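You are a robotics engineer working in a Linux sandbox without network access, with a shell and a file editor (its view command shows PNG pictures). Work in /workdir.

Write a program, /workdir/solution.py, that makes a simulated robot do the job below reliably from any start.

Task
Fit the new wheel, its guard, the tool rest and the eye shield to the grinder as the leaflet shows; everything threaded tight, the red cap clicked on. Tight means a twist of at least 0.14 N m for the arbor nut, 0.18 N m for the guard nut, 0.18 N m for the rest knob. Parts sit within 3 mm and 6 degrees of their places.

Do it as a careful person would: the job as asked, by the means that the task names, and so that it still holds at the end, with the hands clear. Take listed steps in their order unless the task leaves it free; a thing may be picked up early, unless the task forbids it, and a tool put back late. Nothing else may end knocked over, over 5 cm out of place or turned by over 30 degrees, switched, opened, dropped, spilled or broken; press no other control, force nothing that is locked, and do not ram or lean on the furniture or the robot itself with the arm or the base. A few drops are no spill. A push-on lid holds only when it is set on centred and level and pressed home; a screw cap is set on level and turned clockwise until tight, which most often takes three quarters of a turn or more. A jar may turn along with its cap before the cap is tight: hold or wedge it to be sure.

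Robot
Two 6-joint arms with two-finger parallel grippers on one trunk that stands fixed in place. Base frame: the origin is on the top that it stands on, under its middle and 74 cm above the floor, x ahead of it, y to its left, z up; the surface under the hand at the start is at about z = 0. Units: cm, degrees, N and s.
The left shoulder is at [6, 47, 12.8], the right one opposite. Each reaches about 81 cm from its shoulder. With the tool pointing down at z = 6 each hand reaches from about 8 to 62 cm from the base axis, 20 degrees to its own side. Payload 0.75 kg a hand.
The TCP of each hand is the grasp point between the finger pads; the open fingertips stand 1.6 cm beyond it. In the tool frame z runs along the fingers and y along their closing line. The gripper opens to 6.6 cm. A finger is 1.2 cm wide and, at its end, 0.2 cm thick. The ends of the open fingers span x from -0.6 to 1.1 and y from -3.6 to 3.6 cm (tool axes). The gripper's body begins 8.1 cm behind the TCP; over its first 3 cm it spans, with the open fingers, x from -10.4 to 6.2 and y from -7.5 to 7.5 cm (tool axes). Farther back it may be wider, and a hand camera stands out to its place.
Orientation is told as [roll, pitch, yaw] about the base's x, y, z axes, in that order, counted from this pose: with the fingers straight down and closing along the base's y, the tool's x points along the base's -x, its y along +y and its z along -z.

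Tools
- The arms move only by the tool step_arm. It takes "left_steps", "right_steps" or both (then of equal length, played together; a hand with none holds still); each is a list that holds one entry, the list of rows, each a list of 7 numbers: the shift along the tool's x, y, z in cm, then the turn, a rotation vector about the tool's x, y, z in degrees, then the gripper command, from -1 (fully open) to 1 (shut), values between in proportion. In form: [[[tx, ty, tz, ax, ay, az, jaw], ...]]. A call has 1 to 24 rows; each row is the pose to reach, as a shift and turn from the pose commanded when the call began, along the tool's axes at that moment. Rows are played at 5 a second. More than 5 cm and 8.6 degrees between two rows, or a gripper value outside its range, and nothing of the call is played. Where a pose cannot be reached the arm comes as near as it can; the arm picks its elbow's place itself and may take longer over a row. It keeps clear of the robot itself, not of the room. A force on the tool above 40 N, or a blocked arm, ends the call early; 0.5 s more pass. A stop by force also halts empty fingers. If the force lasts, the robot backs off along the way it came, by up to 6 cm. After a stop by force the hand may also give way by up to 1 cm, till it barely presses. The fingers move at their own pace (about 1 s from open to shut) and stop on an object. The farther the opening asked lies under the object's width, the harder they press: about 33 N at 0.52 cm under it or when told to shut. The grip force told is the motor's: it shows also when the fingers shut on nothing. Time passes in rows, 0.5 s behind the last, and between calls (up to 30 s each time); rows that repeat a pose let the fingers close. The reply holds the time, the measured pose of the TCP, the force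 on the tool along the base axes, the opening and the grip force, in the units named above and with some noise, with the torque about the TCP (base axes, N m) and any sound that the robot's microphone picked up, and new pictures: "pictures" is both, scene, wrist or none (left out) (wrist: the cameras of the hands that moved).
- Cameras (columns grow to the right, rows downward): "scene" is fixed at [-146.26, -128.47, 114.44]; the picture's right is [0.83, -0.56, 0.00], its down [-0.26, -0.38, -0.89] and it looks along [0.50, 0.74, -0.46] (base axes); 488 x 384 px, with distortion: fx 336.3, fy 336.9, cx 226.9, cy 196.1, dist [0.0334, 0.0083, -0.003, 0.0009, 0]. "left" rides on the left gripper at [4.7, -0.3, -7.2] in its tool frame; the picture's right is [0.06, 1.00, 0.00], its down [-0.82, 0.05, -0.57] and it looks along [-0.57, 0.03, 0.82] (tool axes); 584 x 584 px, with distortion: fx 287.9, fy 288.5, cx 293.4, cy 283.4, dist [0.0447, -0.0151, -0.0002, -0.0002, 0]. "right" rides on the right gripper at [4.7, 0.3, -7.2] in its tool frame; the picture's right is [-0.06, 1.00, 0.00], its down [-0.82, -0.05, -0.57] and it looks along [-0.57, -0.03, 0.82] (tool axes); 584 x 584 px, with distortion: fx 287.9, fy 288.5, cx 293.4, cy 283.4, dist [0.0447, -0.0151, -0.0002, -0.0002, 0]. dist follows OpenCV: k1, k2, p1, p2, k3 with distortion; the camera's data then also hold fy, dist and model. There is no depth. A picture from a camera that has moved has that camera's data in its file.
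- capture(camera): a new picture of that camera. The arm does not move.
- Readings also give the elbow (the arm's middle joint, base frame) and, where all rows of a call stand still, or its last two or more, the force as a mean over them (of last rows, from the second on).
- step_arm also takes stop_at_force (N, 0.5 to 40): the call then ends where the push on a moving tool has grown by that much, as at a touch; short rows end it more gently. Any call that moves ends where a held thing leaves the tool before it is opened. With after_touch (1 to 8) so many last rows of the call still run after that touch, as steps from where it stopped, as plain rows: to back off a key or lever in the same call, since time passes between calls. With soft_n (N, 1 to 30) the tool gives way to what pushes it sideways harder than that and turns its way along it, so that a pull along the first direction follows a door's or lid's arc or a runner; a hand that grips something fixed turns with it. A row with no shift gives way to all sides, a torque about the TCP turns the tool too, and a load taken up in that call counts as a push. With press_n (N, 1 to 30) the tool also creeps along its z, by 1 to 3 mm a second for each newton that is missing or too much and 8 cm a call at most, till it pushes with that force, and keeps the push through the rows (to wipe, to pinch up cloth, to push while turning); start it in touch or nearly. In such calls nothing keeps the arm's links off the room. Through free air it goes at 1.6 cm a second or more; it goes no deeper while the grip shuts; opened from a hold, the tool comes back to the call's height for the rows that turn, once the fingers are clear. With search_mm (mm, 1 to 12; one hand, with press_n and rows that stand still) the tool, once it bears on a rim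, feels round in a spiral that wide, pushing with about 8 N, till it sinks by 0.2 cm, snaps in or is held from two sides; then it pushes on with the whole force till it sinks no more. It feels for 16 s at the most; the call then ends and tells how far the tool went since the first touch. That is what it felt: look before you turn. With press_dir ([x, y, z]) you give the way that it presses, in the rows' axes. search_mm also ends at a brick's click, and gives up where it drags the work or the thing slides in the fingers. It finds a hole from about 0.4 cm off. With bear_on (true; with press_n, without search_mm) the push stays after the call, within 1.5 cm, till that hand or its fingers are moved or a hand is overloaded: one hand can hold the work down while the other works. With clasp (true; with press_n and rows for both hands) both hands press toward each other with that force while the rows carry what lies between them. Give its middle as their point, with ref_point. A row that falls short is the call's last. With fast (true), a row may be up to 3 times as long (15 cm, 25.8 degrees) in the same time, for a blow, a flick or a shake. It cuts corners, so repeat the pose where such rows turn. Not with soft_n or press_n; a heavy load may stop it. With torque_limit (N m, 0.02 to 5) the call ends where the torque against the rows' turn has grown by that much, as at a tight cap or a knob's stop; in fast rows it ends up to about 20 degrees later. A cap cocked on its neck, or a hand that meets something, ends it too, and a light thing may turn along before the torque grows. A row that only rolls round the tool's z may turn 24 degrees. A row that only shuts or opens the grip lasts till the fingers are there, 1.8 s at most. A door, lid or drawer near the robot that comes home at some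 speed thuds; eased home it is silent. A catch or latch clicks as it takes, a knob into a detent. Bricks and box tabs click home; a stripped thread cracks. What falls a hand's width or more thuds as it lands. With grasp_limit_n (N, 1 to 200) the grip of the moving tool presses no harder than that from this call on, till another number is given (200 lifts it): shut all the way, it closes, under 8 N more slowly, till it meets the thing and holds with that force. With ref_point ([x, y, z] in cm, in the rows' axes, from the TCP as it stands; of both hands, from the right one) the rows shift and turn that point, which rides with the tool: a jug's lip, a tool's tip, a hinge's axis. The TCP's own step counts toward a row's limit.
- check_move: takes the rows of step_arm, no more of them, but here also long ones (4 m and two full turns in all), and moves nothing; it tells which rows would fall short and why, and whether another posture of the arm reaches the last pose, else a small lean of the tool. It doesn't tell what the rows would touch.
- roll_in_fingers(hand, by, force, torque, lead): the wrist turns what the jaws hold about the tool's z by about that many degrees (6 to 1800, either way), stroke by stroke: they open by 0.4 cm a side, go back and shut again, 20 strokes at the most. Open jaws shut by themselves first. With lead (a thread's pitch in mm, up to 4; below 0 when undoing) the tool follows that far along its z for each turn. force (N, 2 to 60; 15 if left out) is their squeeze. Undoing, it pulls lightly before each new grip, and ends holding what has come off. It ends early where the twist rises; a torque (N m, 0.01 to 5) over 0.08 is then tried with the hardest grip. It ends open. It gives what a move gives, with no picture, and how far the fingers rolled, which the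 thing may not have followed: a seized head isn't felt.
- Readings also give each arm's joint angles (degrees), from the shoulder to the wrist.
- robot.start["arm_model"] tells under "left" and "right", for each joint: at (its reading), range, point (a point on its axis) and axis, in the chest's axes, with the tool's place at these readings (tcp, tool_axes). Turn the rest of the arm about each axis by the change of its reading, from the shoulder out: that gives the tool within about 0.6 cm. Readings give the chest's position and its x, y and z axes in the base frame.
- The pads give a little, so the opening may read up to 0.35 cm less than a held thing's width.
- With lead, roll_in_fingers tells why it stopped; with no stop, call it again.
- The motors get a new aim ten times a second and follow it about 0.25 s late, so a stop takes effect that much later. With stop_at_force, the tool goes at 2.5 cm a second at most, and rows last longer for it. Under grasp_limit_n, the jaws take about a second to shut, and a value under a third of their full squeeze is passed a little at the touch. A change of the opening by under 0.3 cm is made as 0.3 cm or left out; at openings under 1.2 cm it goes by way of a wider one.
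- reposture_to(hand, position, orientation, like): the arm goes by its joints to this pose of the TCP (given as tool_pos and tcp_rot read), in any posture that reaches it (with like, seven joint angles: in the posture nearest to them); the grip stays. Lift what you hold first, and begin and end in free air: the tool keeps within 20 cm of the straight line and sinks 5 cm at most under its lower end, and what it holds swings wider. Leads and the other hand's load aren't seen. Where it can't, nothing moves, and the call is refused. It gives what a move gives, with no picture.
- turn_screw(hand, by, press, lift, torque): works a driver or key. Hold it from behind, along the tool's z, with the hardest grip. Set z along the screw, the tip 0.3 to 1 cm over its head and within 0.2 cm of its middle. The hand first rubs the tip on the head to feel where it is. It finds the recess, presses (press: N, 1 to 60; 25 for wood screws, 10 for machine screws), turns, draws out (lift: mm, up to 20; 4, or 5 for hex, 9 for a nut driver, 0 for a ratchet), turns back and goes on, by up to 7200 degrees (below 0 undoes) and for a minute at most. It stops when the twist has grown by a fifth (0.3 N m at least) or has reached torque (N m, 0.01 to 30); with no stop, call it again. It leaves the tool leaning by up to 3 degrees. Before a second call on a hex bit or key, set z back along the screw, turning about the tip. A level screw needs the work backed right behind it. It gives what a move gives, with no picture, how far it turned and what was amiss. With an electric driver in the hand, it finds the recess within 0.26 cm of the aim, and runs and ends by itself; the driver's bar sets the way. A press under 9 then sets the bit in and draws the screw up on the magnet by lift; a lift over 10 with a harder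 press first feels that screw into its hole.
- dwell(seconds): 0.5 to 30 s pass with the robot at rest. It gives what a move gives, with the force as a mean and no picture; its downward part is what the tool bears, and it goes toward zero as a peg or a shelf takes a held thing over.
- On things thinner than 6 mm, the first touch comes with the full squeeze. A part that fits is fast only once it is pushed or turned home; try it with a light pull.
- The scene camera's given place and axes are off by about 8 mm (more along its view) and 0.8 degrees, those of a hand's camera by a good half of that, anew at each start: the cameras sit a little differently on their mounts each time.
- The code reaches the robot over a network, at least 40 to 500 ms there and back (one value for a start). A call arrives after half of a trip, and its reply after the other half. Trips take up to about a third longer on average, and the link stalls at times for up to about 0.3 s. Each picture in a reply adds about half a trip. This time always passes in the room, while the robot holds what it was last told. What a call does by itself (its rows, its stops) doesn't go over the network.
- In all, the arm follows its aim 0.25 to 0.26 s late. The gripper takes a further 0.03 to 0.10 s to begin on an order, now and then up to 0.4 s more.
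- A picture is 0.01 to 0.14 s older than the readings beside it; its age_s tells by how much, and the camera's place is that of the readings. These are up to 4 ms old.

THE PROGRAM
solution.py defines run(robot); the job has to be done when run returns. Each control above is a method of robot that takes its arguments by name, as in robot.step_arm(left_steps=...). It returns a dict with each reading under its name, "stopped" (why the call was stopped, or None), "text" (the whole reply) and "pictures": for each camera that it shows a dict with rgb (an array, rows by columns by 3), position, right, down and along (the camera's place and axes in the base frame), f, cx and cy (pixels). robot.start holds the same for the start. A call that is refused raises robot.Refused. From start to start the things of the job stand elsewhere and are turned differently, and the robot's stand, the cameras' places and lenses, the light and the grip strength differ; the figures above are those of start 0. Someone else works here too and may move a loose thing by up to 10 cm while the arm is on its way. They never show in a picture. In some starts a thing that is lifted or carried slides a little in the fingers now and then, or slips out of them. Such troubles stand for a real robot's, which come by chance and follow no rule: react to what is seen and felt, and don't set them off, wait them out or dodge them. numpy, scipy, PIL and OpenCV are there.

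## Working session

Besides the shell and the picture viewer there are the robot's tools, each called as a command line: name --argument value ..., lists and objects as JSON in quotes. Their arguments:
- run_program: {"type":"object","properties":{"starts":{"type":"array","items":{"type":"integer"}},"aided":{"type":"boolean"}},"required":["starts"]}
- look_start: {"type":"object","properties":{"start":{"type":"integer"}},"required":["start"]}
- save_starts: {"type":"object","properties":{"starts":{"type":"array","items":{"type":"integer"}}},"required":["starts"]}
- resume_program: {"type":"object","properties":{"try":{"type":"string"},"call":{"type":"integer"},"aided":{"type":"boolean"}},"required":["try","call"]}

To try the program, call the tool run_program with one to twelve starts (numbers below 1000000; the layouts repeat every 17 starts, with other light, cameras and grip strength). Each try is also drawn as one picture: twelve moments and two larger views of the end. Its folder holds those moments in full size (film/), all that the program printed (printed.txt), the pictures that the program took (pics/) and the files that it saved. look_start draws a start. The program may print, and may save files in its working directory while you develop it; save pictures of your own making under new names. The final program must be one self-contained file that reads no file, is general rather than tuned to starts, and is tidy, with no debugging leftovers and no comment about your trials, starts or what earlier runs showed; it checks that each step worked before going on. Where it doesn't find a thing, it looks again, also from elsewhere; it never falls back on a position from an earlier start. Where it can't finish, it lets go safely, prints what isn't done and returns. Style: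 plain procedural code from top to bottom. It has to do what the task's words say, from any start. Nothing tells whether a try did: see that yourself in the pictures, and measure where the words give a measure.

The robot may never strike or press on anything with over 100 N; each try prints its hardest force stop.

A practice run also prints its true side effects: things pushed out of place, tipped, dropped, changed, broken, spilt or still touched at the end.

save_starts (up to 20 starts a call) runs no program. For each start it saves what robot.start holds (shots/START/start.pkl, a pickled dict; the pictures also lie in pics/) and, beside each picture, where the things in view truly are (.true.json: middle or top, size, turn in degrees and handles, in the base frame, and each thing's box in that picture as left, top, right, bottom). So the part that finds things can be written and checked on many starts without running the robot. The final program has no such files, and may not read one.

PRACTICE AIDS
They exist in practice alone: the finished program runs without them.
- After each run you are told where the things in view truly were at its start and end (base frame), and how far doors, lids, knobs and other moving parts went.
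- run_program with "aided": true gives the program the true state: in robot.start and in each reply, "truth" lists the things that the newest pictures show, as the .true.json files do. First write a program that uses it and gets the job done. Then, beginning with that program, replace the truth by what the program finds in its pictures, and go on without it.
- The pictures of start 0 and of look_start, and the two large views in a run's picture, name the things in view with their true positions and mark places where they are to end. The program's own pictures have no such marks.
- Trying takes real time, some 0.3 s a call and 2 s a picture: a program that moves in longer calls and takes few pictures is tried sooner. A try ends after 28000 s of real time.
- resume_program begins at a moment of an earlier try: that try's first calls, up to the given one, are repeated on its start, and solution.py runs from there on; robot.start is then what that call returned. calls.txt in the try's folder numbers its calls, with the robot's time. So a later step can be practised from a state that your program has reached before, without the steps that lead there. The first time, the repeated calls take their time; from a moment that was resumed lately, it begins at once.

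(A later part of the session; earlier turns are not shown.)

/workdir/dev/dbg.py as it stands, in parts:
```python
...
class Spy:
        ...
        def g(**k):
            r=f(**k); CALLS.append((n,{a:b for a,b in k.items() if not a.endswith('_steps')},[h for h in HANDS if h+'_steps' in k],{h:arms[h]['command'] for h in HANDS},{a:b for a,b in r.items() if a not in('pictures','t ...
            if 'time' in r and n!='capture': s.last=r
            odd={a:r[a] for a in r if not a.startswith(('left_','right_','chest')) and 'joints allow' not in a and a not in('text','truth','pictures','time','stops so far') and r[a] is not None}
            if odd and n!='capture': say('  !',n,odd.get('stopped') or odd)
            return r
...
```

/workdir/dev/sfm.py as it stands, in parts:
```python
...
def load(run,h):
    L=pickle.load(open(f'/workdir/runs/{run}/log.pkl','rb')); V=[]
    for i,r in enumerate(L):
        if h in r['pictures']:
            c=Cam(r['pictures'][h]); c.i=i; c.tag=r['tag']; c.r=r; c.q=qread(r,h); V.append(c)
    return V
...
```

```bash
cd /workdir; grep -n "ROBOT" src/*.py | head -20; cat src/s2c_models.py | sed -n 1,76p | cut -c1-220 | grep -n -i "robot\|leaflet"; cat dev/dbg.py
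```

```text
src/s2c_models.py:76:ROBOT = [(model(prism(circle(5.2), 0., 60., seen=False)), upright(0., 0.)), (ARM_FOOT, upright(5.6, 47.)), (ARM_FOOT, upright(5.6, -47.))]
src/s6_room.py:5:scene = {'grinder': None, 'fixed': list(ROBOT), 'loose': [], 'fitted': [], 'lost': [], 'heard': [], 'knocked': {}}
src/s8_survey.py:34:    masks, found = [clear_pixels(view, ROBOT) for view in views], [(.38, None)]
src/s8_survey.py:48:    scene['fixed'] = ROBOT + [(GRINDER, scene['grinder'])]
49:    'leaflet': model(prism(rectangle(0., 6., -21.1, 21.1), 0., .7)),
71:LEAFLET = model(prism(rectangle(0., 30.2, -21.1, 21.1), -.1, 0.), prism(rectangle(0., 30.2, -21.1, 21.1), -9., -.2, seen=False))
72:LEAFLET_FOOT = model(prism(rectangle(0., 20., -21.1, 21.1), 0., .6, seen=False))
73:LEAFLET_LEAN = np.array([0., 0., .5]), rot_y(-60.2)
76:ROBOT = [(model(prism(circle(5.2), 0., 60., seen=False)), upright(0., 0.)), (ARM_FOOT, upright(5.6, 47.)), (ARM_FOOT, upright(5.6, -47.))]


import pickle,time,os
np.set_printoptions(precision=2,suppress=True,linewidth=200)
OUT=open('out.txt','w'); CALLS=[]; T0=time.time()
def say(*a): print(len(CALLS),*a,file=OUT,flush=True)
class Spy:
    def __init__(s,r): s.r=r; s.start=r.start; s.Refused=r.Refused; s.last=r.start
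    def __getattr__(s,n):
        f=getattr(s.r,n)
        def g(**k):
            r=f(**k); CALLS.append((n,{a:b for a,b in k.items() if not a.endswith('_steps')},[h for h in HANDS if h+'_steps' in k],{h:arms[h]['command'] for h in HANDS},{a:b for a,b in r.items() if a not in('pictures','text')}))
            if 'time' in r and n!='capture': s.last=r
            odd={a:r[a] for a in r if not a.startswith(('left_','right_','chest')) and 'joints allow' not in a and a not in('text','truth','pictures','time','stops so far') and r[a] is not None}
            if odd and n!='capture': say('  !',n,odd.get('stopped') or odd)
            return r
        return g
def dump(name='state'):
    strip=lambda T:[(('GRINDER' if m is GRINDER else 'LEAFLET' if m is LEAFLET else 'LEAFLET_FOOT'),p) for m,p in T[3:]]
    pickle.dump(dict(cal=calibration,scene={**scene,'fixed':strip(scene['fixed'])},arms=arms,tone=table_tone,n=len(CALLS)),open(name+'.pkl','wb'))
def restore(f):
    d=pickle.load(open(f,'rb')); calibration.update(d['cal']); table_tone.update(d['tone']); [arms[h].update(d['arms'][h]) for h in HANDS]; scene.update(d['scene']); scene['fixed']=ROBOT+[(globals()[n],p) for n,p in d['scene']['fixed']]
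def savecalls(): pickle.dump(CALLS,open('calls.pkl','wb'))
def shot(name,view,T,others=(),k=1.5):
    im=cv2.resize(view['rgb'][...,::-1],None,fx=k,fy=k,interpolation=cv2.INTER_CUBIC); im=(255*(im/255.)**.75).astype(np.uint8)
    for t,col in T:
        for p in (project(view,visible_edges(view,t,[x for u,_ in T if u is not t for x in u]+list(others))[0])+.5)*k-.5: cv2.circle(im,(int(p[0]*16),int(p[1]*16)),8,col,-1,cv2.LINE_AA,4)
    cv2.imwrite(name+'.jpg',im[::-1,::-1],[1,88])
def keepviews(name,views,**k): pickle.dump(dict(views=views,**k),open(name+'.pkl','wb'))
NAME={'guard back':'guard back','shaft collar':'collar','wheel flange':'flange','wheel bush':'bush','new grinding wheel':'wheel','guard sleeve':'sleeve','guard hood':'hood','tool rest':'tool rest','spark guard':'spark guard','eye shield':'eye shield','arbor nut':'arbor nut','guard nut':'guard nut','peg board':'peg board','post cap':'cap','rest knob':'knob','motor bearing':'bearing','wheel block':'block'}
def pp(pose,rel=None):
    if rel is not None: return f"{pose[0]-rel[0]} rot {vec_of(pose[1]@rel[1].T).round(1)}"
    return f"{pose[0]} l{lean_of(pose):.1f} y{yaw_of(pose):.0f}"
def truth(kind,near=None):
    T=[t for t in (CALLS[-1][4].get('truth') or []) if NAME.get(t['name'])==kind]
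    if near is not None: T=sorted(T,key=lambda t:norm(np.array(t['centre'])-near))[:1]
    return 'true '+' '.join(f"{t['centre'][:2]} z{t['foot_top_z'][0]} y{t['yaw']:.0f} t{t['tilt']}" for t in T)
def forces(h):
    r=[c[4] for c in CALLS if 'time' in c[4] and h+'_wrist_force' in c[4]][-1]; return f"F {np.array(r[h+'_wrist_force'])} T {np.array(r[h+'_ft_torque'])} w {r[h+'_gripper_width']} g {r[h+'_finger_force']}"
def shots(name,views,hand,thing=None):
    thing=thing or (SHAPES[arms[hand]['part']['kind']],held_pose(hand))
    keepviews(f'{name}{len(CALLS):03d}',views,pose=thing[1],arms=arms,cal=calibration,fitted=scene['fitted'],grinder=scene['grinder'],kind=[k for k in SHAPES if SHAPES[k] is thing[0]][0])

def started(robot):
    W=list(WANTED); [W.remove(p['kind']) for p in scene['loose'] if p['kind'] in W]; say('missing',W,round(time.time()-T0))
    dump()
def finished(i): say('STEP',i,STEPS[i][0],round(time.time()-T0)); dump(f'after{i}'); savecalls()
def searched(kind,spot,views,found,expected):
    say('search',kind,spot,len(views),[(round(float(s),2),pp(p)) for s,p in found[:3]],truth(kind,found[0][1][0] if found else spot))
    keepviews(f'search{len(CALLS):03d}',views,kind=kind,spot=spot,found=found[:3],expected=expected,truth=[t for c in CALLS[-6:] for t in c[4].get('truth') or [] if NAME.get(t['name'])==kind]); dump(f'scene{len(CALLS):03d}')
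```

```bash
cd /workdir; ls runs/022_start117 | grep -v "pkl" ; tail -45 runs/022_start117/out.txt | cut -c1-230; python - <<'E'
import pickle,numpy as np
C=pickle.load(open('runs/022_start117/calls.pkl','rb'))
last={}
for i,c in enumerate(C):
    for t in c[4].get('truth') or []:
        if 'crown' in t['name'] or 'swivel' in t['name']:
            k=(t['name'],tuple(np.round(t['centre'],0)))
            if k not in last: last[k]=i; print(i,t)
names=set(t['name'] for c in C for t in c[4].get('truth') or [])
print(names)
E
```

```text
calls.txt
film
film.png
out.txt
pics
printed.txt
solution.py
313   sink 12.8 [0.04 0.09 0.29] rot [ 0.3 -0.1 -0.2] F [1.  1.6 8.2] T [-0.13  0.15  0.01] w 1.15 g 32.6
313 down True
315    fits [0.82, 0.84, 0.84]
315 seen 0.82 [ 0.04  0.05 -0.07] rot [-0.3  0.6  0. ] true [48.4, -1.9] z12.8 y-144 t0
315 STEP 8 sleeve 1714
315 ===== sleeve 0.69 left 20.0 [21.11 -7.18 -0.  ] l0.0 y-72  1715 131
318   close 0.76 0.48 [21.16 -7.14 -0.  ] l0.0 y-72 true [20.8, -7.3] z0.0 y105 t0
319   close 0.74 0.46 [21.18 -7.14 -0.  ] l0.0 y-72 true [20.8, -7.3] z0.0 y105 t0
321   near [-0.01 -0.02 -0.01] F [-1.8  8.2  1. ] T [ 0.17  0.07 -0.01] w 3.09 g 0.1
323 picked F [-0.5 -0.1 -4.3] T [-0.1  -0.09  0.02] w 1.18 g 32.9 [ 0.21  0.   -0.01] rot [-0.1  0.3  0. ]
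324 #### drop sleeve 0.0
324 LOST left [37.21  5.54 21.14] l0.1 y-36
328 search sleeve [37.21  5.54 21.14] 3 [(0.14, '[14.78 13.9   1.2 ] l0.0 y-0'), (0.08, '[15.81 14.27 -0.  ] l0.0 y0'), (0.06, '[17.28 14.87  1.2 ] l0.0 y-0')] true [36.9, 5.4] z12.8 y149 t0
333 search sleeve [37.2   5.56 12.9 ] 3 [(0.9, '[37.23  5.59 12.9 ] l0.6 y0'), (0.9, '[37.23  5.59 12.9 ] l0.6 y0'), (0.9, '[37.23  5.59 12.9 ] l0.6 y0')] true [36.9, 5.4] z12.8 y149 t0
333 STEP 9 sleeve 1802
333 ===== sleeve 0.47 right 10.0 [ 37.05 -48.97  -0.  ] l0.0 y0  1803 149
336   close 0.66 0.59 [ 37.   -48.97  -0.  ] l0.0 y0 true [36.6, -49.1] z0.0 y-153 t0
337   close 0.64 0.47 [ 37.02 -48.96  -0.  ] l0.0 y0 true [36.6, -49.1] z0.0 y-153 t0
339   near [-0.04 -0.03 -0.04] F [0.9 0.  3.4] T [0.03 0.15 0.04] w 3.09 g 0.1
341 picked F [ 0.7 -0.1 -5.7] T [-0.02 -0.17 -0.02] w 1.11 g 33.1 [-0.1   0.   -0.08] rot [ 0.  -0.2  0. ]
342 #### drop sleeve 6.1
342 LOST right [ 40.73 -14.39  19.56] l0.2 y42
343   ! step_arm {'heard': 'thud'}
346 search sleeve [ 40.73 -14.39  19.56] 3 [(0.43, '[ 39.25 -12.43   1.2 ] l0.0 y0'), (0.2, '[ 51.8  -32.88   1.2 ] l0.0 y0'), (0.19, '[ 52.57 -32.83  -0.  ] l0.0 y0')] true [40.4, -14.4] z4.7 y-116 t0
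350 search sleeve [ 39.25 -12.43   3.45] 3 [(0.51, '[ 38.55 -15.01   0.  ] l0.0 y0'), (0.3, '[ 37.51 -14.6    1.2 ] l0.0 y0'), (0.2, '[ 37.43 -14.67   0.  ] l0.0 y-0')] true [40.4, -14.4] z4.7 y-116 t0
350 ===== sleeve 9.13 right 50.0 [ 38.55 -15.01   0.  ] l0.0 y24  1887 157
352   close 0.51 0.33 [ 38.94 -14.01   0.  ] l0.0 y24 true [40.4, -14.4] z4.7 y-116 t0
353   close 0.54 0.68 [ 39.47 -14.49   0.  ] l0.0 y24 true [40.4, -14.4] z4.7 y-116 t0
355   near [-0.12  0.09 -0.05] F [-4.6 -4.9  1.7] T [0.02 0.12 0.02] w 3.11 g 0.0
361 search sleeve [ 39.47 -14.49   0.  ] 3 [] true [41.9, -14.6] z4.7 y-128 t0
374 search sleeve [0. 0. 0.] 24 [(0.4, '[ 55.27 -19.55  -0.  ] l0.0 y0'), (0.38, '[ 54.77 -19.98   1.2 ] l0.0 y0'), (0.31, '[ 53.89 -17.95  -0.  ] l0.0 y-0')] true [41.9, -14.6] z4.7 y-128 t0
377 search sleeve [ 55.27 -19.55   2.25] 2 [(0.28, '[ 52.13 -20.29   1.2 ] l0.0 y0'), (0.23, '[ 53.49 -18.75  -0.  ] l0.0 y-0'), (0.09, '[ 51.66 -20.78  -0.  ] l0.0 y-0')] true [41.9, -14.6] z4.7 y-128 t0
383 search sleeve [55.  0.  0.] 3 [(0.46, '[ 55.18 -19.02   0.  ] l0.0 y-0'), (0.36, '[ 54.76 -18.98   1.2 ] l0.0 y-0'), (0.27, '[ 53.45 -16.09   0.  ] l0.0 y0')] true [41.9, -14.6] z4.7 y-128 t0
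386 search sleeve [ 55.18 -19.02   2.25] 2 [(0.28, '[ 52.61 -20.42   1.2 ] l0.0 y-0'), (0.25, '[ 53.53 -18.63  -0.  ] l0.0 y-0'), (0.08, '[ 51.61 -20.97  -0.  ] l0.0 y-0')] true [41.9, -14.6] z4.7 y-128 t0
392 search sleeve [ 6. 22.  0.] 3 [(0.31, '[-2.31  4.7  -0.  ] l0.0 y0'), (0.28, '[-4.79  3.33  0.  ] l0.0 y-0'), (0.27, '[-2.62  4.85  1.2 ] l0.0 y-0')] true [41.9, -14.6] z4.7 y-128 t0
398 search sleeve [  6. -22.   0.] 3 [(0.34, '[-5.77 -1.98 -0.  ] l0.0 y0'), (0.33, '[-5.83 -2.61  1.2 ] l0.0 y0'), (0.33, '[ -5.63 -37.2    1.2 ] l0.0 y-0')] true [41.9, -14.6] z4.7 y-128 t0
401 search sleeve [ 54. -30.   0.] 3 [(0.4, '[ 55.69 -19.97   1.2 ] l0.0 y0'), (0.21, '[ 43.86 -27.32   1.2 ] l0.0 y-0')] true [41.9, -14.6] z4.7 y-128 t0
403 search sleeve [ 55.69 -19.97   3.45] 2 [(0.31, '[ 54.99 -20.72   1.2 ] l0.0 y-0'), (0.25, '[ 53.69 -18.84   0.  ] l0.0 y0'), (0.25, '[ 52.92 -20.74   1.2 ] l0.0 y0')] true [41.9, -14.6] z4.7 y-128 t0
407 search sleeve [54. 30.  0.] 3 [] true [48.4, -1.9] z12.8 y-144 t0
412 search sleeve [ 20. -64.   0.] 3 [(0.34, '[  3.73 -60.77   0.77] l92.8 y-75'), (0.31, '[ -0.79 -60.73   0.52] l88.6 y81'), (0.3, '[  0.4  -60.76   0.81] l91.5 y100')] true [41.9, -14.6] z4.7 y-128 t0
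416 search sleeve [ 42. -62.   0.] 3 [(0.39, '[ 56.14 -46.87   1.2 ] l0.0 y-0'), (0.36, '[ 55.58 -48.27   0.  ] l0.0 y0'), (0.35, '[ 56.17 -54.62   1.2 ] l0.0 y0')] true [41.9, -14.6] z4.7 y-128 t0
419 search sleeve [ 56.14 -46.87   3.45] 3 [(0.35, '[ 55.8  -40.79  -0.02] l13.1 y-0'), (0.33, '[ 55.37 -50.44   1.2 ] l0.0 y-0'), (0.3, '[ 56.22 -49.32  -0.11] l10.8 y1')] true [41.9, -14.6] z4.7 y-128 t0
424 search sleeve [26. 48.  0.] 3 [(0.4, '[42.86 69.33  0.  ] l0.0 y-0'), (0.39, '[42.71 69.13  1.2 ] l0.0 y-0'), (0.32, '[36.36 69.23  0.  ] l0.0 y-0')] true [48.4, -1.9] z12.8 y-144 t0
428 search sleeve [42.86 69.33  2.25] 3 [(0.36, '[41.46 71.26  1.2 ] l0.0 y-0'), (0.34, '[42.85 71.13 -0.  ] l0.0 y-0'), (0.33, '[48.44 71.78  0.44] l87.9 y33')] true [48.4, -1.9] z12.8 y-144 t0
429 END 10 ['sleeve', 'hood', 'guard nut', 'guard nut', 'guard nut', 'tool rest', 'knob', 'spark guard', 'eye shield', 'cap'] 2299
248 {'name': 'swivel head', 'centre': [40.0, 69.5, 3.3], 'size': [7.5, 8.1, 6.6], 'yaw': -90.0, 'tilt': 0, 'foot_top_z': [0.0, 6.6]}
426 {'name': 'swivel head', 'centre': [40.9, 66.5, 3.3], 'size': [7.5, 8.1, 6.6], 'yaw': -43.0, 'tilt': 0, 'foot_top_z': [0.0, 6.6]}
427 {'name': 'swivel head', 'centre': [46.6, 67.3, 3.3], 'size': [7.5, 8.1, 6.6], 'yaw': 26.0, 'tilt': 0, 'foot_top_z': [0.0, 6.6]}
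{'guard back', 'post cap', 'new grinding wheel', 'shaft collar', 'eye shield', 'wheel block', 'guard nut', 'wheel end leaflet', 'fork side', 'arbor nut', 'guard sleeve', 'wheel bush', 'motor bearing', 'guard hood', 'peg board', 'swivel head', 'tool rest', 'rest knob', 'spark guard', 'wheel flange'}
```

```bash
cd /workdir; python - <<'E'
import pickle,numpy as np,glob,collections
known={'guard back', 'post cap', 'new grinding wheel', 'shaft collar', 'eye shield', 'wheel block', 'guard nut', 'wheel end leaflet', 'arbor nut', 'guard sleeve', 'wheel bush', 'motor bearing', 'guard hood', 'peg board', 'tool rest', 'rest knob', 'spark guard', 'wheel flange'}
for f in sorted(glob.glob('runs/02[0-2]_*/calls.pkl'))+sorted(glob.glob('runs/019_*/calls.pkl')):
    C=pickle.load(open(f,'rb'))
    seen={}
    for i,c in enumerate(C):
        for t in c[4].get('truth') or []:
            if t['name'] not in known: seen.setdefault((t['name'],tuple(np.round(t['centre'],0)),tuple(t['size']),t['yaw']),i)
    try: g=pickle.load(open(f.replace('calls','state'),'rb'))['scene']['grinder'][0].round(1)
    except Exception as e: g=None
    print(f.split('/')[1],g,[(k[0],[float(x) for x in k[1]],k[2],k[3],v) for k,v in seen.items()])
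E
ls runs/022_start117/pics | tail -20
```

```text
020_start0 [39.6 -1.8 -0. ] [('swivel head', [40.0, 70.0, 3.0], (7.5, 8.1, 6.6), -90.0, 60), ('fork side', [28.0, 80.0, 0.0], (15.0, 8.2, 0.8), -90.0, 649)]
020_start1 [ 40.2 -22.2  -0. ] [('swivel head', [40.0, 50.0, 3.0], (7.5, 8.1, 6.6), -90.0, 0), ('fork side', [28.0, 60.0, 0.0], (15.0, 8.2, 0.8), -90.0, 23), ('foam tyre', [42.0, 66.0, 2.0], (17.0, 17.0, 3.8), -90.0, 38)]
020_start11 [35.6 -7.  -0. ] [('swivel head', [35.0, 64.0, 3.0], (7.5, 8.1, 6.6), -90.0, 9), ('fork side', [23.0, 75.0, 0.0], (15.0, 8.2, 0.8), -90.0, 18)]
020_start12 [34.4  3.1 -0. ] [('swivel head', [35.0, 74.0, 3.0], (7.5, 8.1, 6.6), -90.0, 11)]
020_start13 [34.9  2.8 -0. ] []
020_start14 [35.1 -6.8 -0. ] [('swivel head', [35.0, 64.0, 3.0], (7.5, 8.1, 6.6), -90.0, 8), ('fork side', [23.0, 75.0, 0.0], (15.0, 8.2, 0.8), -90.0, 19), ('foam tyre', [37.0, 82.0, 2.0], (17.0, 17.0, 3.8), -90.0, 182)]
020_start15 [40.6 -1.8 -0. ] [('swivel head', [40.0, 70.0, 3.0], (7.5, 8.1, 6.6), -90.0, 9), ('fork side', [28.0, 80.0, 0.0], (15.0, 8.2, 0.8), -90.0, 11)]
020_start16 [40.  -1.9 -0. ] [('fork side', [28.0, 80.0, 0.0], (15.0, 8.2, 0.8), -90.0, 11), ('swivel head', [40.0, 69.0, 3.0], (7.5, 8.1, 6.6), -90.0, 11), ('foam tyre', [42.0, 86.0, 2.0], (17.0, 17.0, 3.8), -90.0, 12)]
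020_start3 [40. -2. -0.] [('swivel head', [40.0, 70.0, 3.0], (7.5, 8.1, 6.6), -90.0, 9), ('fork side', [28.0, 80.0, 0.0], (15.0, 8.2, 0.8), -90.0, 11)]
020_start4 [40.4 -1.8 -0. ] [('swivel head', [40.0, 70.0, 3.0], (7.5, 8.1, 6.6), -90.0, 17), ('fork side', [28.0, 80.0, 0.0], (15.0, 8.2, 0.8), -90.0, 165)]
020_start7 [34.7  3.6 -0. ] [('swivel head', [35.0, 74.0, 3.0], (7.5, 8.1, 6.6), -90.0, 476)]
020_start8 [40.8 -2.3 -0. ] [('fork side', [28.0, 80.0, 0.0], (15.0, 8.2, 0.8), -90.0, 11), ('swivel head', [40.0, 69.0, 3.0], (7.5, 8.1, 6.6), -90.0, 12), ('foam tyre', [42.0, 86.0, 2.0], (17.0, 17.0, 3.8), -90.0, 214)]
021_start102 [39.5 -1.8 -0. ] [('swivel head', [40.0, 70.0, 3.0], (7.5, 8.1, 6.6), -90.0, 189), ('fork side', [28.0, 80.0, 0.0], (15.0, 8.2, 0.8), -90.0, 792)]
021_start104 [34.8  3.1 -0. ] [('swivel head', [35.0, 74.0, 3.0], (7.5, 8.1, 6.6), -90.0, 60)]
021_start106 [40.4 -1.8 -0. ] [('swivel head', [40.0, 70.0, 3.0], (7.5, 8.1, 6.6), -90.0, 17)]
021_start107 [35.5  3.4 -0. ] [('swivel head', [35.0, 74.0, 3.0], (7.5, 8.1, 6.6), -90.0, 156), ('fork side', [23.0, 85.0, 0.0], (15.0, 8.2, 0.8), -90.0, 408)]
021_start108 [35.4  2.9 -0. ] [('swivel head', [35.0, 74.0, 3.0], (7.5, 8.1, 6.6), -90.0, 11)]
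021_start110 [40.8 -2.3 -0. ] [('fork side', [28.0, 80.0, 0.0], (15.0, 8.2, 0.8), -90.0, 11), ('swivel head', [40.0, 70.0, 3.0], (7.5, 8.1, 6.6), -90.0, 12)]
021_start111 [34.4  2.9 -0. ] [('swivel head', [35.0, 74.0, 3.0], (7.5, 8.1, 6.6), -90.0, 10), ('fork side', [23.0, 85.0, 0.0], (15.0, 8.2, 0.8), -90.0, 145)]
021_start112 [40.1  2.8 -0. ] []
022_start106 [40.4 -1.8 -0. ] [('swivel head', [40.0, 70.0, 3.0], (7.5, 8.1, 6.6), -90.0, 17)]
022_start107 [35.5  3.4 -0. ] [('swivel head', [35.0, 74.0, 3.0], (7.5, 8.1, 6.6), -90.0, 170), ('fork side', [23.0, 85.0, 0.0], (15.0, 8.2, 0.8), -90.0, 803)]
022_start108 [35.4  2.9 -0. ] [('swivel head', [35.0, 74.0, 3.0], (7.5, 8.1, 6.6), -90.0, 11)]
022_start110 [40.8 -2.3 -0. ] [('fork side', [28.0, 80.0, 0.0], (15.0, 8.2, 0.8), -90.0, 11), ('swivel head', [40.0, 70.0, 3.0], (7.5, 8.1, 6.6), -90.0, 12)]
022_start111 [34.5  2.9 -0. ] [('swivel head', [35.0, 74.0, 3.0], (7.5, 8.1, 6.6), -90.0, 10), ('fork side', [23.0, 85.0, 0.0], (15.0, 8.2, 0.8), -90.0, 11)]
022_start115 [34.9  2.8 -0. ] []
022_start117 [40.6 -1.8 -0. ] [('swivel head', [40.0, 70.0, 3.0], (7.5, 8.1, 6.6), -90.0, 248), ('swivel head', [41.0, 66.0, 3.0], (7.5, 8.1, 6.6), -43.0, 426), ('swivel head', [47.0, 67.0, 3.0], (7.5, 8.1, 6.6), 26.0, 427), ('fork side', [28.0, 80.0, 0.0], (15.0, 8.2, 0.8), -90.0, 427)]
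022_start118 [40. -2. -0.] [('fork side', [28.0, 80.0, 0.0], (15.0, 8.2, 0.8), -90.0, 11), ('swivel head', [40.0, 70.0, 3.0], (7.5, 8.1, 6.6), -90.0, 11), ('foam tyre', [42.0, 86.0, 2.0], (17.0, 17.0, 3.8), -90.0, 11)]
019_start0 [39.6 -1.8 -0. ] [('swivel head', [40.0, 70.0, 3.0], (7.5, 8.1, 6.6), -90.0, 10), ('fork side', [28.0, 80.0, 0.0], (15.0, 8.2, 0.8), -90.0, 299), ('foam tyre', [42.0, 86.0, 2.0], (17.0, 17.0, 3.8), -90.0, 301)]
019_start1 [ 40.2 -22.2  -0. ] [('swivel head', [40.0, 50.0, 3.0], (7.5, 8.1, 6.6), -90.0, 0), ('fork side', [28.0, 60.0, 0.0], (15.0, 8.2, 0.8), -90.0, 17)]
019_start10 [40.1  2.8 -0. ] [('fork side', [28.0, 85.0, 0.0], (15.0, 8.2, 0.8), -90.0, 11), ('swivel head', [40.0, 74.0, 3.0], (7.5, 8.1, 6.6), -90.0, 12)]
019_start11 [35.5 -7.  -0. ] [('swivel head', [35.0, 64.0, 3.0], (7.5, 8.1, 6.6), -90.0, 9), ('fork side', [23.0, 75.0, 0.0], (15.0, 8.2, 0.8), -90.0, 18)]
019_start2 [34.8  3.2 -0. ] [('swivel head', [35.0, 74.0, 3.0], (7.5, 8.1, 6.6), -90.0, 11)]
019_start3 [40.  -1.9 -0. ] [('swivel head', [40.0, 70.0, 3.0], (7.5, 8.1, 6.6), -90.0, 9), ('fork side', [28.0, 80.0, 0.0], (15.0, 8.2, 0.8), -90.0, 11)]
019_start4 [40.4 -1.8 -0. ] [('swivel head', [40.0, 70.0, 3.0], (7.5, 8.1, 6.6), -90.0, 17)]
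019_start5 [35.5  3.4 -0. ] [('swivel head', [35.0, 74.0, 3.0], (7.5, 8.1, 6.6), -90.0, 28), ('fork side', [23.0, 85.0, 0.0], (15.0, 8.2, 0.8), -90.0, 125), ('foam tyre', [37.0, 92.0, 2.0], (17.0, 17.0, 3.8), -90.0, 133)]
019_start6 [35.5  2.8 -0. ] [('swivel head', [35.0, 74.0, 3.0], (7.5, 8.1, 6.6), -90.0, 11)]
019_start7 [34.7  3.6 -0. ] [('swivel head', [35.0, 74.0, 3.0], (7.5, 8.1, 6.6), -90.0, 43)]
019_start8 [40.8 -2.3 -0. ] [('fork side', [28.0, 80.0, 0.0], (15.0, 8.2, 0.8), -90.0, 11), ('swivel head', [40.0, 69.0, 3.0], (7.5, 8.1, 6.6), -90.0, 12)]
019_start9 [34.5  2.8 -0. ] [('swivel head', [35.0, 74.0, 3.0], (7.5, 8.1, 6.6), -90.0, 96)]
471_right.json
471_right.png
472_right.json
472_right.png
473_right.json
473_right.png
474_right.json
474_right.png
477_left.json
477_left.png
479_left.json
479_left.png
480_left.json
480_left.png
482_left.json
482_left.png
483_left.json
483_left.png
484_left.json
484_left.png
```

```bash
cd /workdir; grep -n -B14 -A14 "force" runs/022_start115/out.txt | cut -c1-220 | head -70; grep -h "search sleeve\|search peg" runs/019_*/out.txt runs/020_*/out.txt | cut -c1-200 | head -20; python - <<'E'
import pickle,numpy as np,glob
for f in sorted(glob.glob('runs/019_*/state.pkl')+glob.glob('runs/020_*/state.pkl')):
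    s=pickle.load(open(f,'rb'))['scene']; g=s['grinder']
    P=np.array([p['pose'][0][:2]-g[0][:2] for p in s['loose']])
    print(f.split('/')[1],g[0].round(0),round(float(np.degrees(np.arctan2(g[1][1,0],g[1][0,0]))),1),P.min(0).round(0),P.max(0).round(0),[round(float(p['pose'][0][2]),1) for p in s['loose'] if p['kind']=='sleeve'],sum(p['kind']=='peg board' for p in s['loose']))
E
```

```text
190-227   close 0.77 0.52 [10.26 11.26  0.  ] l0.0 y156 true [10.6, 11.3] z0.0 y-11 t0
191-228   close 0.72 0.47 [10.24 11.3   0.  ] l0.0 y156 true [10.6, 11.3] z0.0 y-11 t0
192-230   near [0.06 0.17 0.09] F [ 1.1 -0.3  3.1] T [ 0.17  0.11 -0.08] w 4.78 g 0.1
193-232 picked F [-0.4  1.4 -4.7] T [-0.21 -0.03  0.03] w 2.81 g 29.6 [0.07 0.   0.  ] rot [-0.3  0.1  0.1]
194-234 #### drop arbor nut 5.3
195-234 LOST left [31.11  7.01 24.6 ] l4.1 y-13
196-238 search arbor nut [31.11  7.01 24.6 ] 3 [(-0.02, '[27.34  5.57  1.33] l92.9 y32'), (-0.02, '[25.99  4.7   1.23] l83.6 y22')] true [29.5, 9.5] z11.6 y-76 t157
197-243 search arbor nut [34.95  2.79 17.2 ] 3 [(0.71, '[29.02  9.08 12.4 ] l22.3 y-1'), (0.52, '[29.3   9.43 13.54] l167.7 y-1'), (0.46, '[29.31  9.4  13.5 ] l177.2 y-0')] true [29.5, 9.5] z11.6 y-76 t157
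198-243 ===== arbor nut 3.7 left 35.0 [29.02  9.08 12.4 ] l22.3 y-1 True 1405 170
199-246   close 0.49 0.72 [29.32  9.4  12.4 ] l22.3 y-0 true [29.5, 9.5] z11.6 y-76 t157
200-247   close 0.51 0.73 [29.47  9.61 12.4 ] l22.3 y3 true [29.5, 9.5] z11.6 y-76 t157
201-249   near [-0.07 -0.06  0.59] F [0.3 1.3 8.9] T [-0.1   0.   -0.17] w 4.11 g 0.1
202-250   near [-0.05 -0.2   0.56] F [-3.   2.4  8.7] T [-0.19 -0.05 -0.03] w 4.11 g 0.1
203-251   near [ 0.03 -0.23  0.59] F [-3.1  0.7  6.8] T [-0.15 -0.02  0.01] w 4.11 g 0.1
204:253   ! step_arm stopped in row 9 (left hand): the force on the tool passed its limit at 63 N (the readings are from after the stop); the commanded pose is now the measured one
205-253 LOST left [31.09  9.14 13.88] l21.1 y6
206-257 search arbor nut [31.09  9.14 13.88] 3 [(0.82, '[12.07  7.46  0.  ] l0.0 y0'), (0.68, '[12.02  7.47  1.28] l179.6 y0')] true [12.3, 7.6] z0.0 y-90 t180
207-261 search arbor nut [12.07  7.46  0.66] 3 [(0.79, '[11.99  7.58 -0.  ] l0.0 y0'), (0.67, '[12.    7.53  1.19] l179.1 y-0'), (0.42, '[11.68  8.03  1.34] l85.8 y-117')] true [12.3, 7.6] z0.0 y-90 t180
208-261 ===== arbor nut 15.11 left 145.0 [11.99  7.58  1.2 ] l180.0 y0 True 1506 177
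209-264   close 0.61 0.66 [11.93  7.57  1.2 ] l180.0 y0 true [12.3, 7.6] z0.0 y-90 t180
210-265   close 0.55 0.62 [11.95  7.56  1.2 ] l180.0 y-0 true [12.3, 7.6] z0.0 y-90 t180
211-267   near [ 0.16 -0.01  0.08] F [ 0.8 10.2  6.9] T [ 0.17  0.26 -0.24] w 4.08 g 0.6
212-269 picked F [-0.5 -0.2 -5.2] T [-0.14 -0.11  0.12] w 2.83 g 29.9 [-0.11  0.    0.03] rot [-0.2 -0.4  0.1]
213-275   put [-0.06 -0.04  0.05] F [-7.7  2.9  6.1] T [ 0.   -0.07  0.08] w 2.83 g 30.0
214-279 search arbor nut [36.44 20.38  1.52] 3 [(0.75, '[35.14 19.65  1.54] l91.7 y-104'), (0.74, '[35.13 19.65  1.48] l91.7 y-66'), (0.69, '[36.29 20.64  1.6 ] l90.8 y123')] true [36.1, 20.5] z-0.5 y130 t90
215-283 search arbor nut [35.65 20.07  1.52] 3 [(0.77, '[36.29 20.56  1.58] l89.1 y138'), (0.67, '[35.17 19.62  1.55] l91.4 y-67'), (0.41, '[35.76 20.07  1.32] l168.1 y1')] true [36.1, 20.5] z-0.5 y130 t90
216-283 ===== arbor nut 2.33 left -75.0 [36.29 20.56  1.58] l89.1 y138 True 1602 184
217-285   close 0.8 0.34 [36.22 20.61  1.58] l89.1 y139 true [36.1, 20.5] z-0.5 y130 t90
218-286   close 0.72 0.28 [36.22 20.6   1.58] l89.1 y138 true [36.1, 20.5] z-0.5 y130 t90
30 search sleeve [ 18.3  -12.38  10.04] 3 [(0.43, '[ 12.83 -18.21   0.59] l87.8 y117'), (0.43, '[ 16.42 -15.47   0.74] l91.8 y-43'), (0.43, '[ 12.84 -18.23   0.62] l88.4 y121')] true [15.2, -17.0] z-0
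33 search sleeve [ 14.61 -16.84   0.67] 3 [(0.48, '[ 12.71 -18.07   0.43] l90.3 y130'), (0.47, '[ 16.3  -15.33   0.4 ] l89.7 y-53'), (0.47, '[ 16.3  -15.33   0.39] l89.7 y-59')] true [15.2, -17.0] z-0
52 search sleeve [ 12. -12.   0.] 3 [(0.74, '[ 11.96 -12.04  -0.  ] l0.0 y0'), (0.36, '[ -6.27 -26.44   0.35] l86.5 y-24'), (0.33, '[ -6.1  -31.04   0.62] l92.0 y-168')] true [12.7, -12.3] z0.0 y178 t
55 search sleeve [ 11.96 -12.04   2.25] 3 [(0.52, '[ 12.03 -12.04  -0.  ] l0.0 y0'), (0.13, '[ 13.49 -11.8    1.2 ] l0.0 y-0'), (0.1, '[ 12.92 -13.14   1.2 ] l0.0 y0')] true [12.7, -12.3] z0.0 y178 t0
30 search sleeve [ 25.69 -42.16  10.09] 3 [(0.48, '[ 39.73 -38.53  -0.  ] l0.0 y-0'), (0.44, '[ 34.73 -34.71   0.46] l91.2 y-29'), (0.38, '[ 32.13 -38.46   0.49] l92.9 y175')] true [33.5, -36.3] z-0.2
34 search sleeve [ 39.73 -38.53   2.25] 3 [(0.5, '[ 40.09 -38.44  -0.  ] l0.0 y-0'), (0.47, '[ 34.63 -34.52   0.6 ] l89.6 y-34'), (0.46, '[ 32.28 -38.23   0.31] l89.2 y142')] true [33.5, -36.3] z-0.2 
28 search sleeve [ 32.96 -37.09  10.47] 3 [(0.53, '[ 32.18 -29.7    0.56] l89.8 y-83'), (0.5, '[ 32.18 -29.74   0.56] l91.4 y-79'), (0.38, '[ 26.53 -27.1    0.42] l88.6 y16')] true [30.5, -29.8] z-0.2
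31 search sleeve [ 29.95 -30.02   0.57] 3 [(0.67, '[ 32.14 -29.42   0.58] l89.2 y-93'), (0.67, '[ 32.14 -29.41   0.57] l89.4 y-84'), (0.65, '[ 27.7  -30.29   0.6 ] l90.1 y102')] true [30.5, -29.8] z-0
47 search sleeve [ 12.13 -13.9    0.  ] 3 [(0.75, '[ 11.81 -13.98  -0.  ] l0.0 y0'), (0.25, '[ 28.68 -28.81  -0.24] l8.1 y0'), (0.22, '[ 28.43 -27.95   0.  ] l0.0 y0')] true [12.2, -14.1] z0.0 y180 t0
51 search sleeve [ 11.81 -13.98   2.25] 3 [(0.53, '[ 11.84 -13.98  -0.  ] l0.0 y-0'), (0.17, '[ 10.45 -14.22   1.2 ] l0.0 y0'), (0.16, '[ 13.34 -13.71   1.2 ] l0.0 y-0')] true [12.2, -14.1] z0.0 y180 
28 search sleeve [ 39.92 -49.55   6.61] 3 [(0.53, '[ 46.57 -51.38   0.58] l89.4 y-103'), (0.52, '[ 42.13 -50.45   0.7 ] l91.0 y84'), (0.52, '[ 42.16 -50.47   0.62] l90.3 y81')] true [43.8, -50.9] z-0.
31 search sleeve [ 44.36 -50.95   0.61] 3 [(0.59, '[ 42.15 -50.47   0.6 ] l89.8 y79'), (0.58, '[ 42.15 -50.46   0.6 ] l89.6 y76'), (0.58, '[ 46.58 -51.3    0.61] l90.2 y-97')] true [43.8, -50.9] z-0.2
48 search sleeve [ 25.99 -24.15   0.  ] 3 [(0.72, '[ 26.1  -24.18  -0.  ] l0.0 y0'), (0.39, '[ 35.16 -22.65   0.55] l92.9 y45'), (0.32, '[ 26.72 -24.27   1.2 ] l0.0 y-0')] true [25.7, -24.1] z0.0 y46 
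51 search sleeve [ 26.1  -24.18   2.25] 3 [(0.68, '[ 26.1  -24.19   0.  ] l0.0 y-0'), (0.37, '[ 25.12 -23.89   0.09] l11.0 y0'), (0.15, '[ 24.9  -23.71   1.2 ] l0.0 y0')] true [25.7, -24.1] z0.0 y46 t
28 search sleeve [ 34.02 -27.38   6.78] 3 [(0.58, '[ 38.12 -29.03   0.55] l90.8 y-96'), (0.58, '[ 33.7  -28.18   0.41] l88.1 y66'), (0.58, '[ 33.66 -28.22   0.54] l90.8 y85')] true [36.3, -28.4] z-0.2
31 search sleeve [ 35.91 -28.62   0.52] 3 [(0.56, '[ 38.23 -28.67   0.46] l89.8 y-100'), (0.56, '[ 33.79 -27.93   0.47] l89.8 y79'), (0.55, '[ 33.78 -27.93   0.48] l89.8 y79')] true [36.3, -28.4] z-0.
48 search sleeve [ 22.07 -24.23   0.  ] 3 [(0.76, '[ 21.84 -23.98   0.  ] l0.0 y0'), (0.43, '[30.87 -9.76 -0.  ] l0.0 y0'), (0.35, '[ 21.36 -23.64   1.2 ] l0.0 y-0')] true [22.2, -24.0] z0.0 y-127 t0
51 search sleeve [ 21.84 -23.98   2.25] 3 [(0.66, '[ 21.87 -23.91   0.  ] l0.0 y0'), (0.3, '[ 27.1 -20.8   1.2] l0.0 y-0'), (0.1, '[ 21.65 -22.67   1.2 ] l0.0 y-0')] true [22.2, -24.0] z0.0 y-127 t0
28 search sleeve [ 32.31 -48.14   7.24] 3 [(0.51, '[ 37.88 -47.38   0.62] l92.1 y-40'), (0.5, '[ 37.9  -47.41   0.58] l91.0 y-45'), (0.47, '[ 34.24 -50.07   0.51] l89.8 y124')] true [36.7, -49.2] z-0.
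31 search sleeve [ 36.09 -48.75   0.53] 3 [(0.63, '[ 38.23 -47.78   0.5 ] l90.0 y-55'), (0.61, '[ 38.24 -47.79   0.5 ] l90.0 y-55'), (0.6, '[ 34.56 -50.38   0.5 ] l90.1 y126')] true [36.7, -49.2] z-0.
019_start0 [40. -2. -0.] 0.2 [-29. -39.] [22. 48.] [-0.0, -0.0, -0.0] 1
019_start1 [ 40. -22.  -0.] -0.4 [-34. -49.] [16. 39.] [0.0, -0.0, -0.0] 1
019_start10 [40.  3. -0.] -0.4 [-31. -41.] [ 9. 39.] [0.0, 1.2, 0.0] 1
019_start11 [36. -7. -0.] 0.6 [-33. -49.] [ 8. 43.] [-0.0, -0.0, -0.0] 1
019_start2 [35.  3. -0.] 0.0 [-26. -46.] [19. 47.] [-0.0, -0.0, 0.0] 1
019_start3 [40. -2. -0.] -0.1 [-36. -49.] [12. 38.] [-0.0, -0.0, 1.2] 1
019_start4 [40. -2. -0.] 0.5 [-33. -48.] [14. 27.] [-0.0, -0.0, -0.0] 1
019_start5 [35.  3. -0.] 0.4 [-24. -42.] [12. 40.] [0.0, -0.0, -0.0] 1
019_start6 [36.  3. -0.] 0.3 [-34. -50.] [14. 38.] [-0.0, -0.0, -0.0] 1
019_start7 [35.  4. -0.] 1.0 [-35. -48.] [16. 39.] [0.0, -0.0, 0.0] 1
019_start8 [41. -2. -0.] -0.4 [-29. -48.] [12. 39.] [-0.0, 0.0, -0.0] 1
019_start9 [34.  3. -0.] -0.3 [-31. -49.] [17. 46.] [-0.0, -0.0, -0.0] 1
020_start0 [40. -2. -0.] 0.2 [-29. -39.] [22. 48.] [-0.0, 0.0, -0.0] 1
020_start1 [ 40. -22.  -0.] -0.4 [-34. -49.] [16. 39.] [-0.0, 0.0, -0.0] 1
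020_start11 [36. -7. -0.] 0.6 [-33. -49.] [ 8. 43.] [-0.0, -0.0, -0.0] 1
020_start12 [34.  3. -0.] -0.1 [-32. -50.] [11. 41.] [-0.0, 0.0, -0.0] 1
020_start13 [35.  3. -0.] -0.4 [-31. -46.] [11. 39.] [-0.0, -0.0, -0.0] 1
020_start14 [35. -7. -0.] 0.7 [-26. -49.] [15. 52.] [-0.0, -0.0, -0.0] 1
020_start15 [41. -2. -0.] 0.1 [-34. -47.] [12. 44.] [0.0, 0.0, -0.0] 1
020_start16 [40. -2. -0.] 0.8 [-32. -45.] [15. 41.] [-0.0, 0.0, -0.0] 1
020_start3 [40. -2. -0.] -0.2 [-36. -49.] [12. 38.] [-0.0, -0.0, 1.2] 1
020_start4 [40. -2. -0.] 0.5 [-33. -48.] [14. 27.] [-0.0, -0.0, -0.0] 1
020_start7 [35.  4. -0.] 1.0 [-35. -48.] [16. 39.] [0.0, -0.0, 0.0] 1
020_start8 [41. -2. -0.] -0.4 [-29. -48.] [12. 39.] [-0.0, 0.0, 0.0] 1
```

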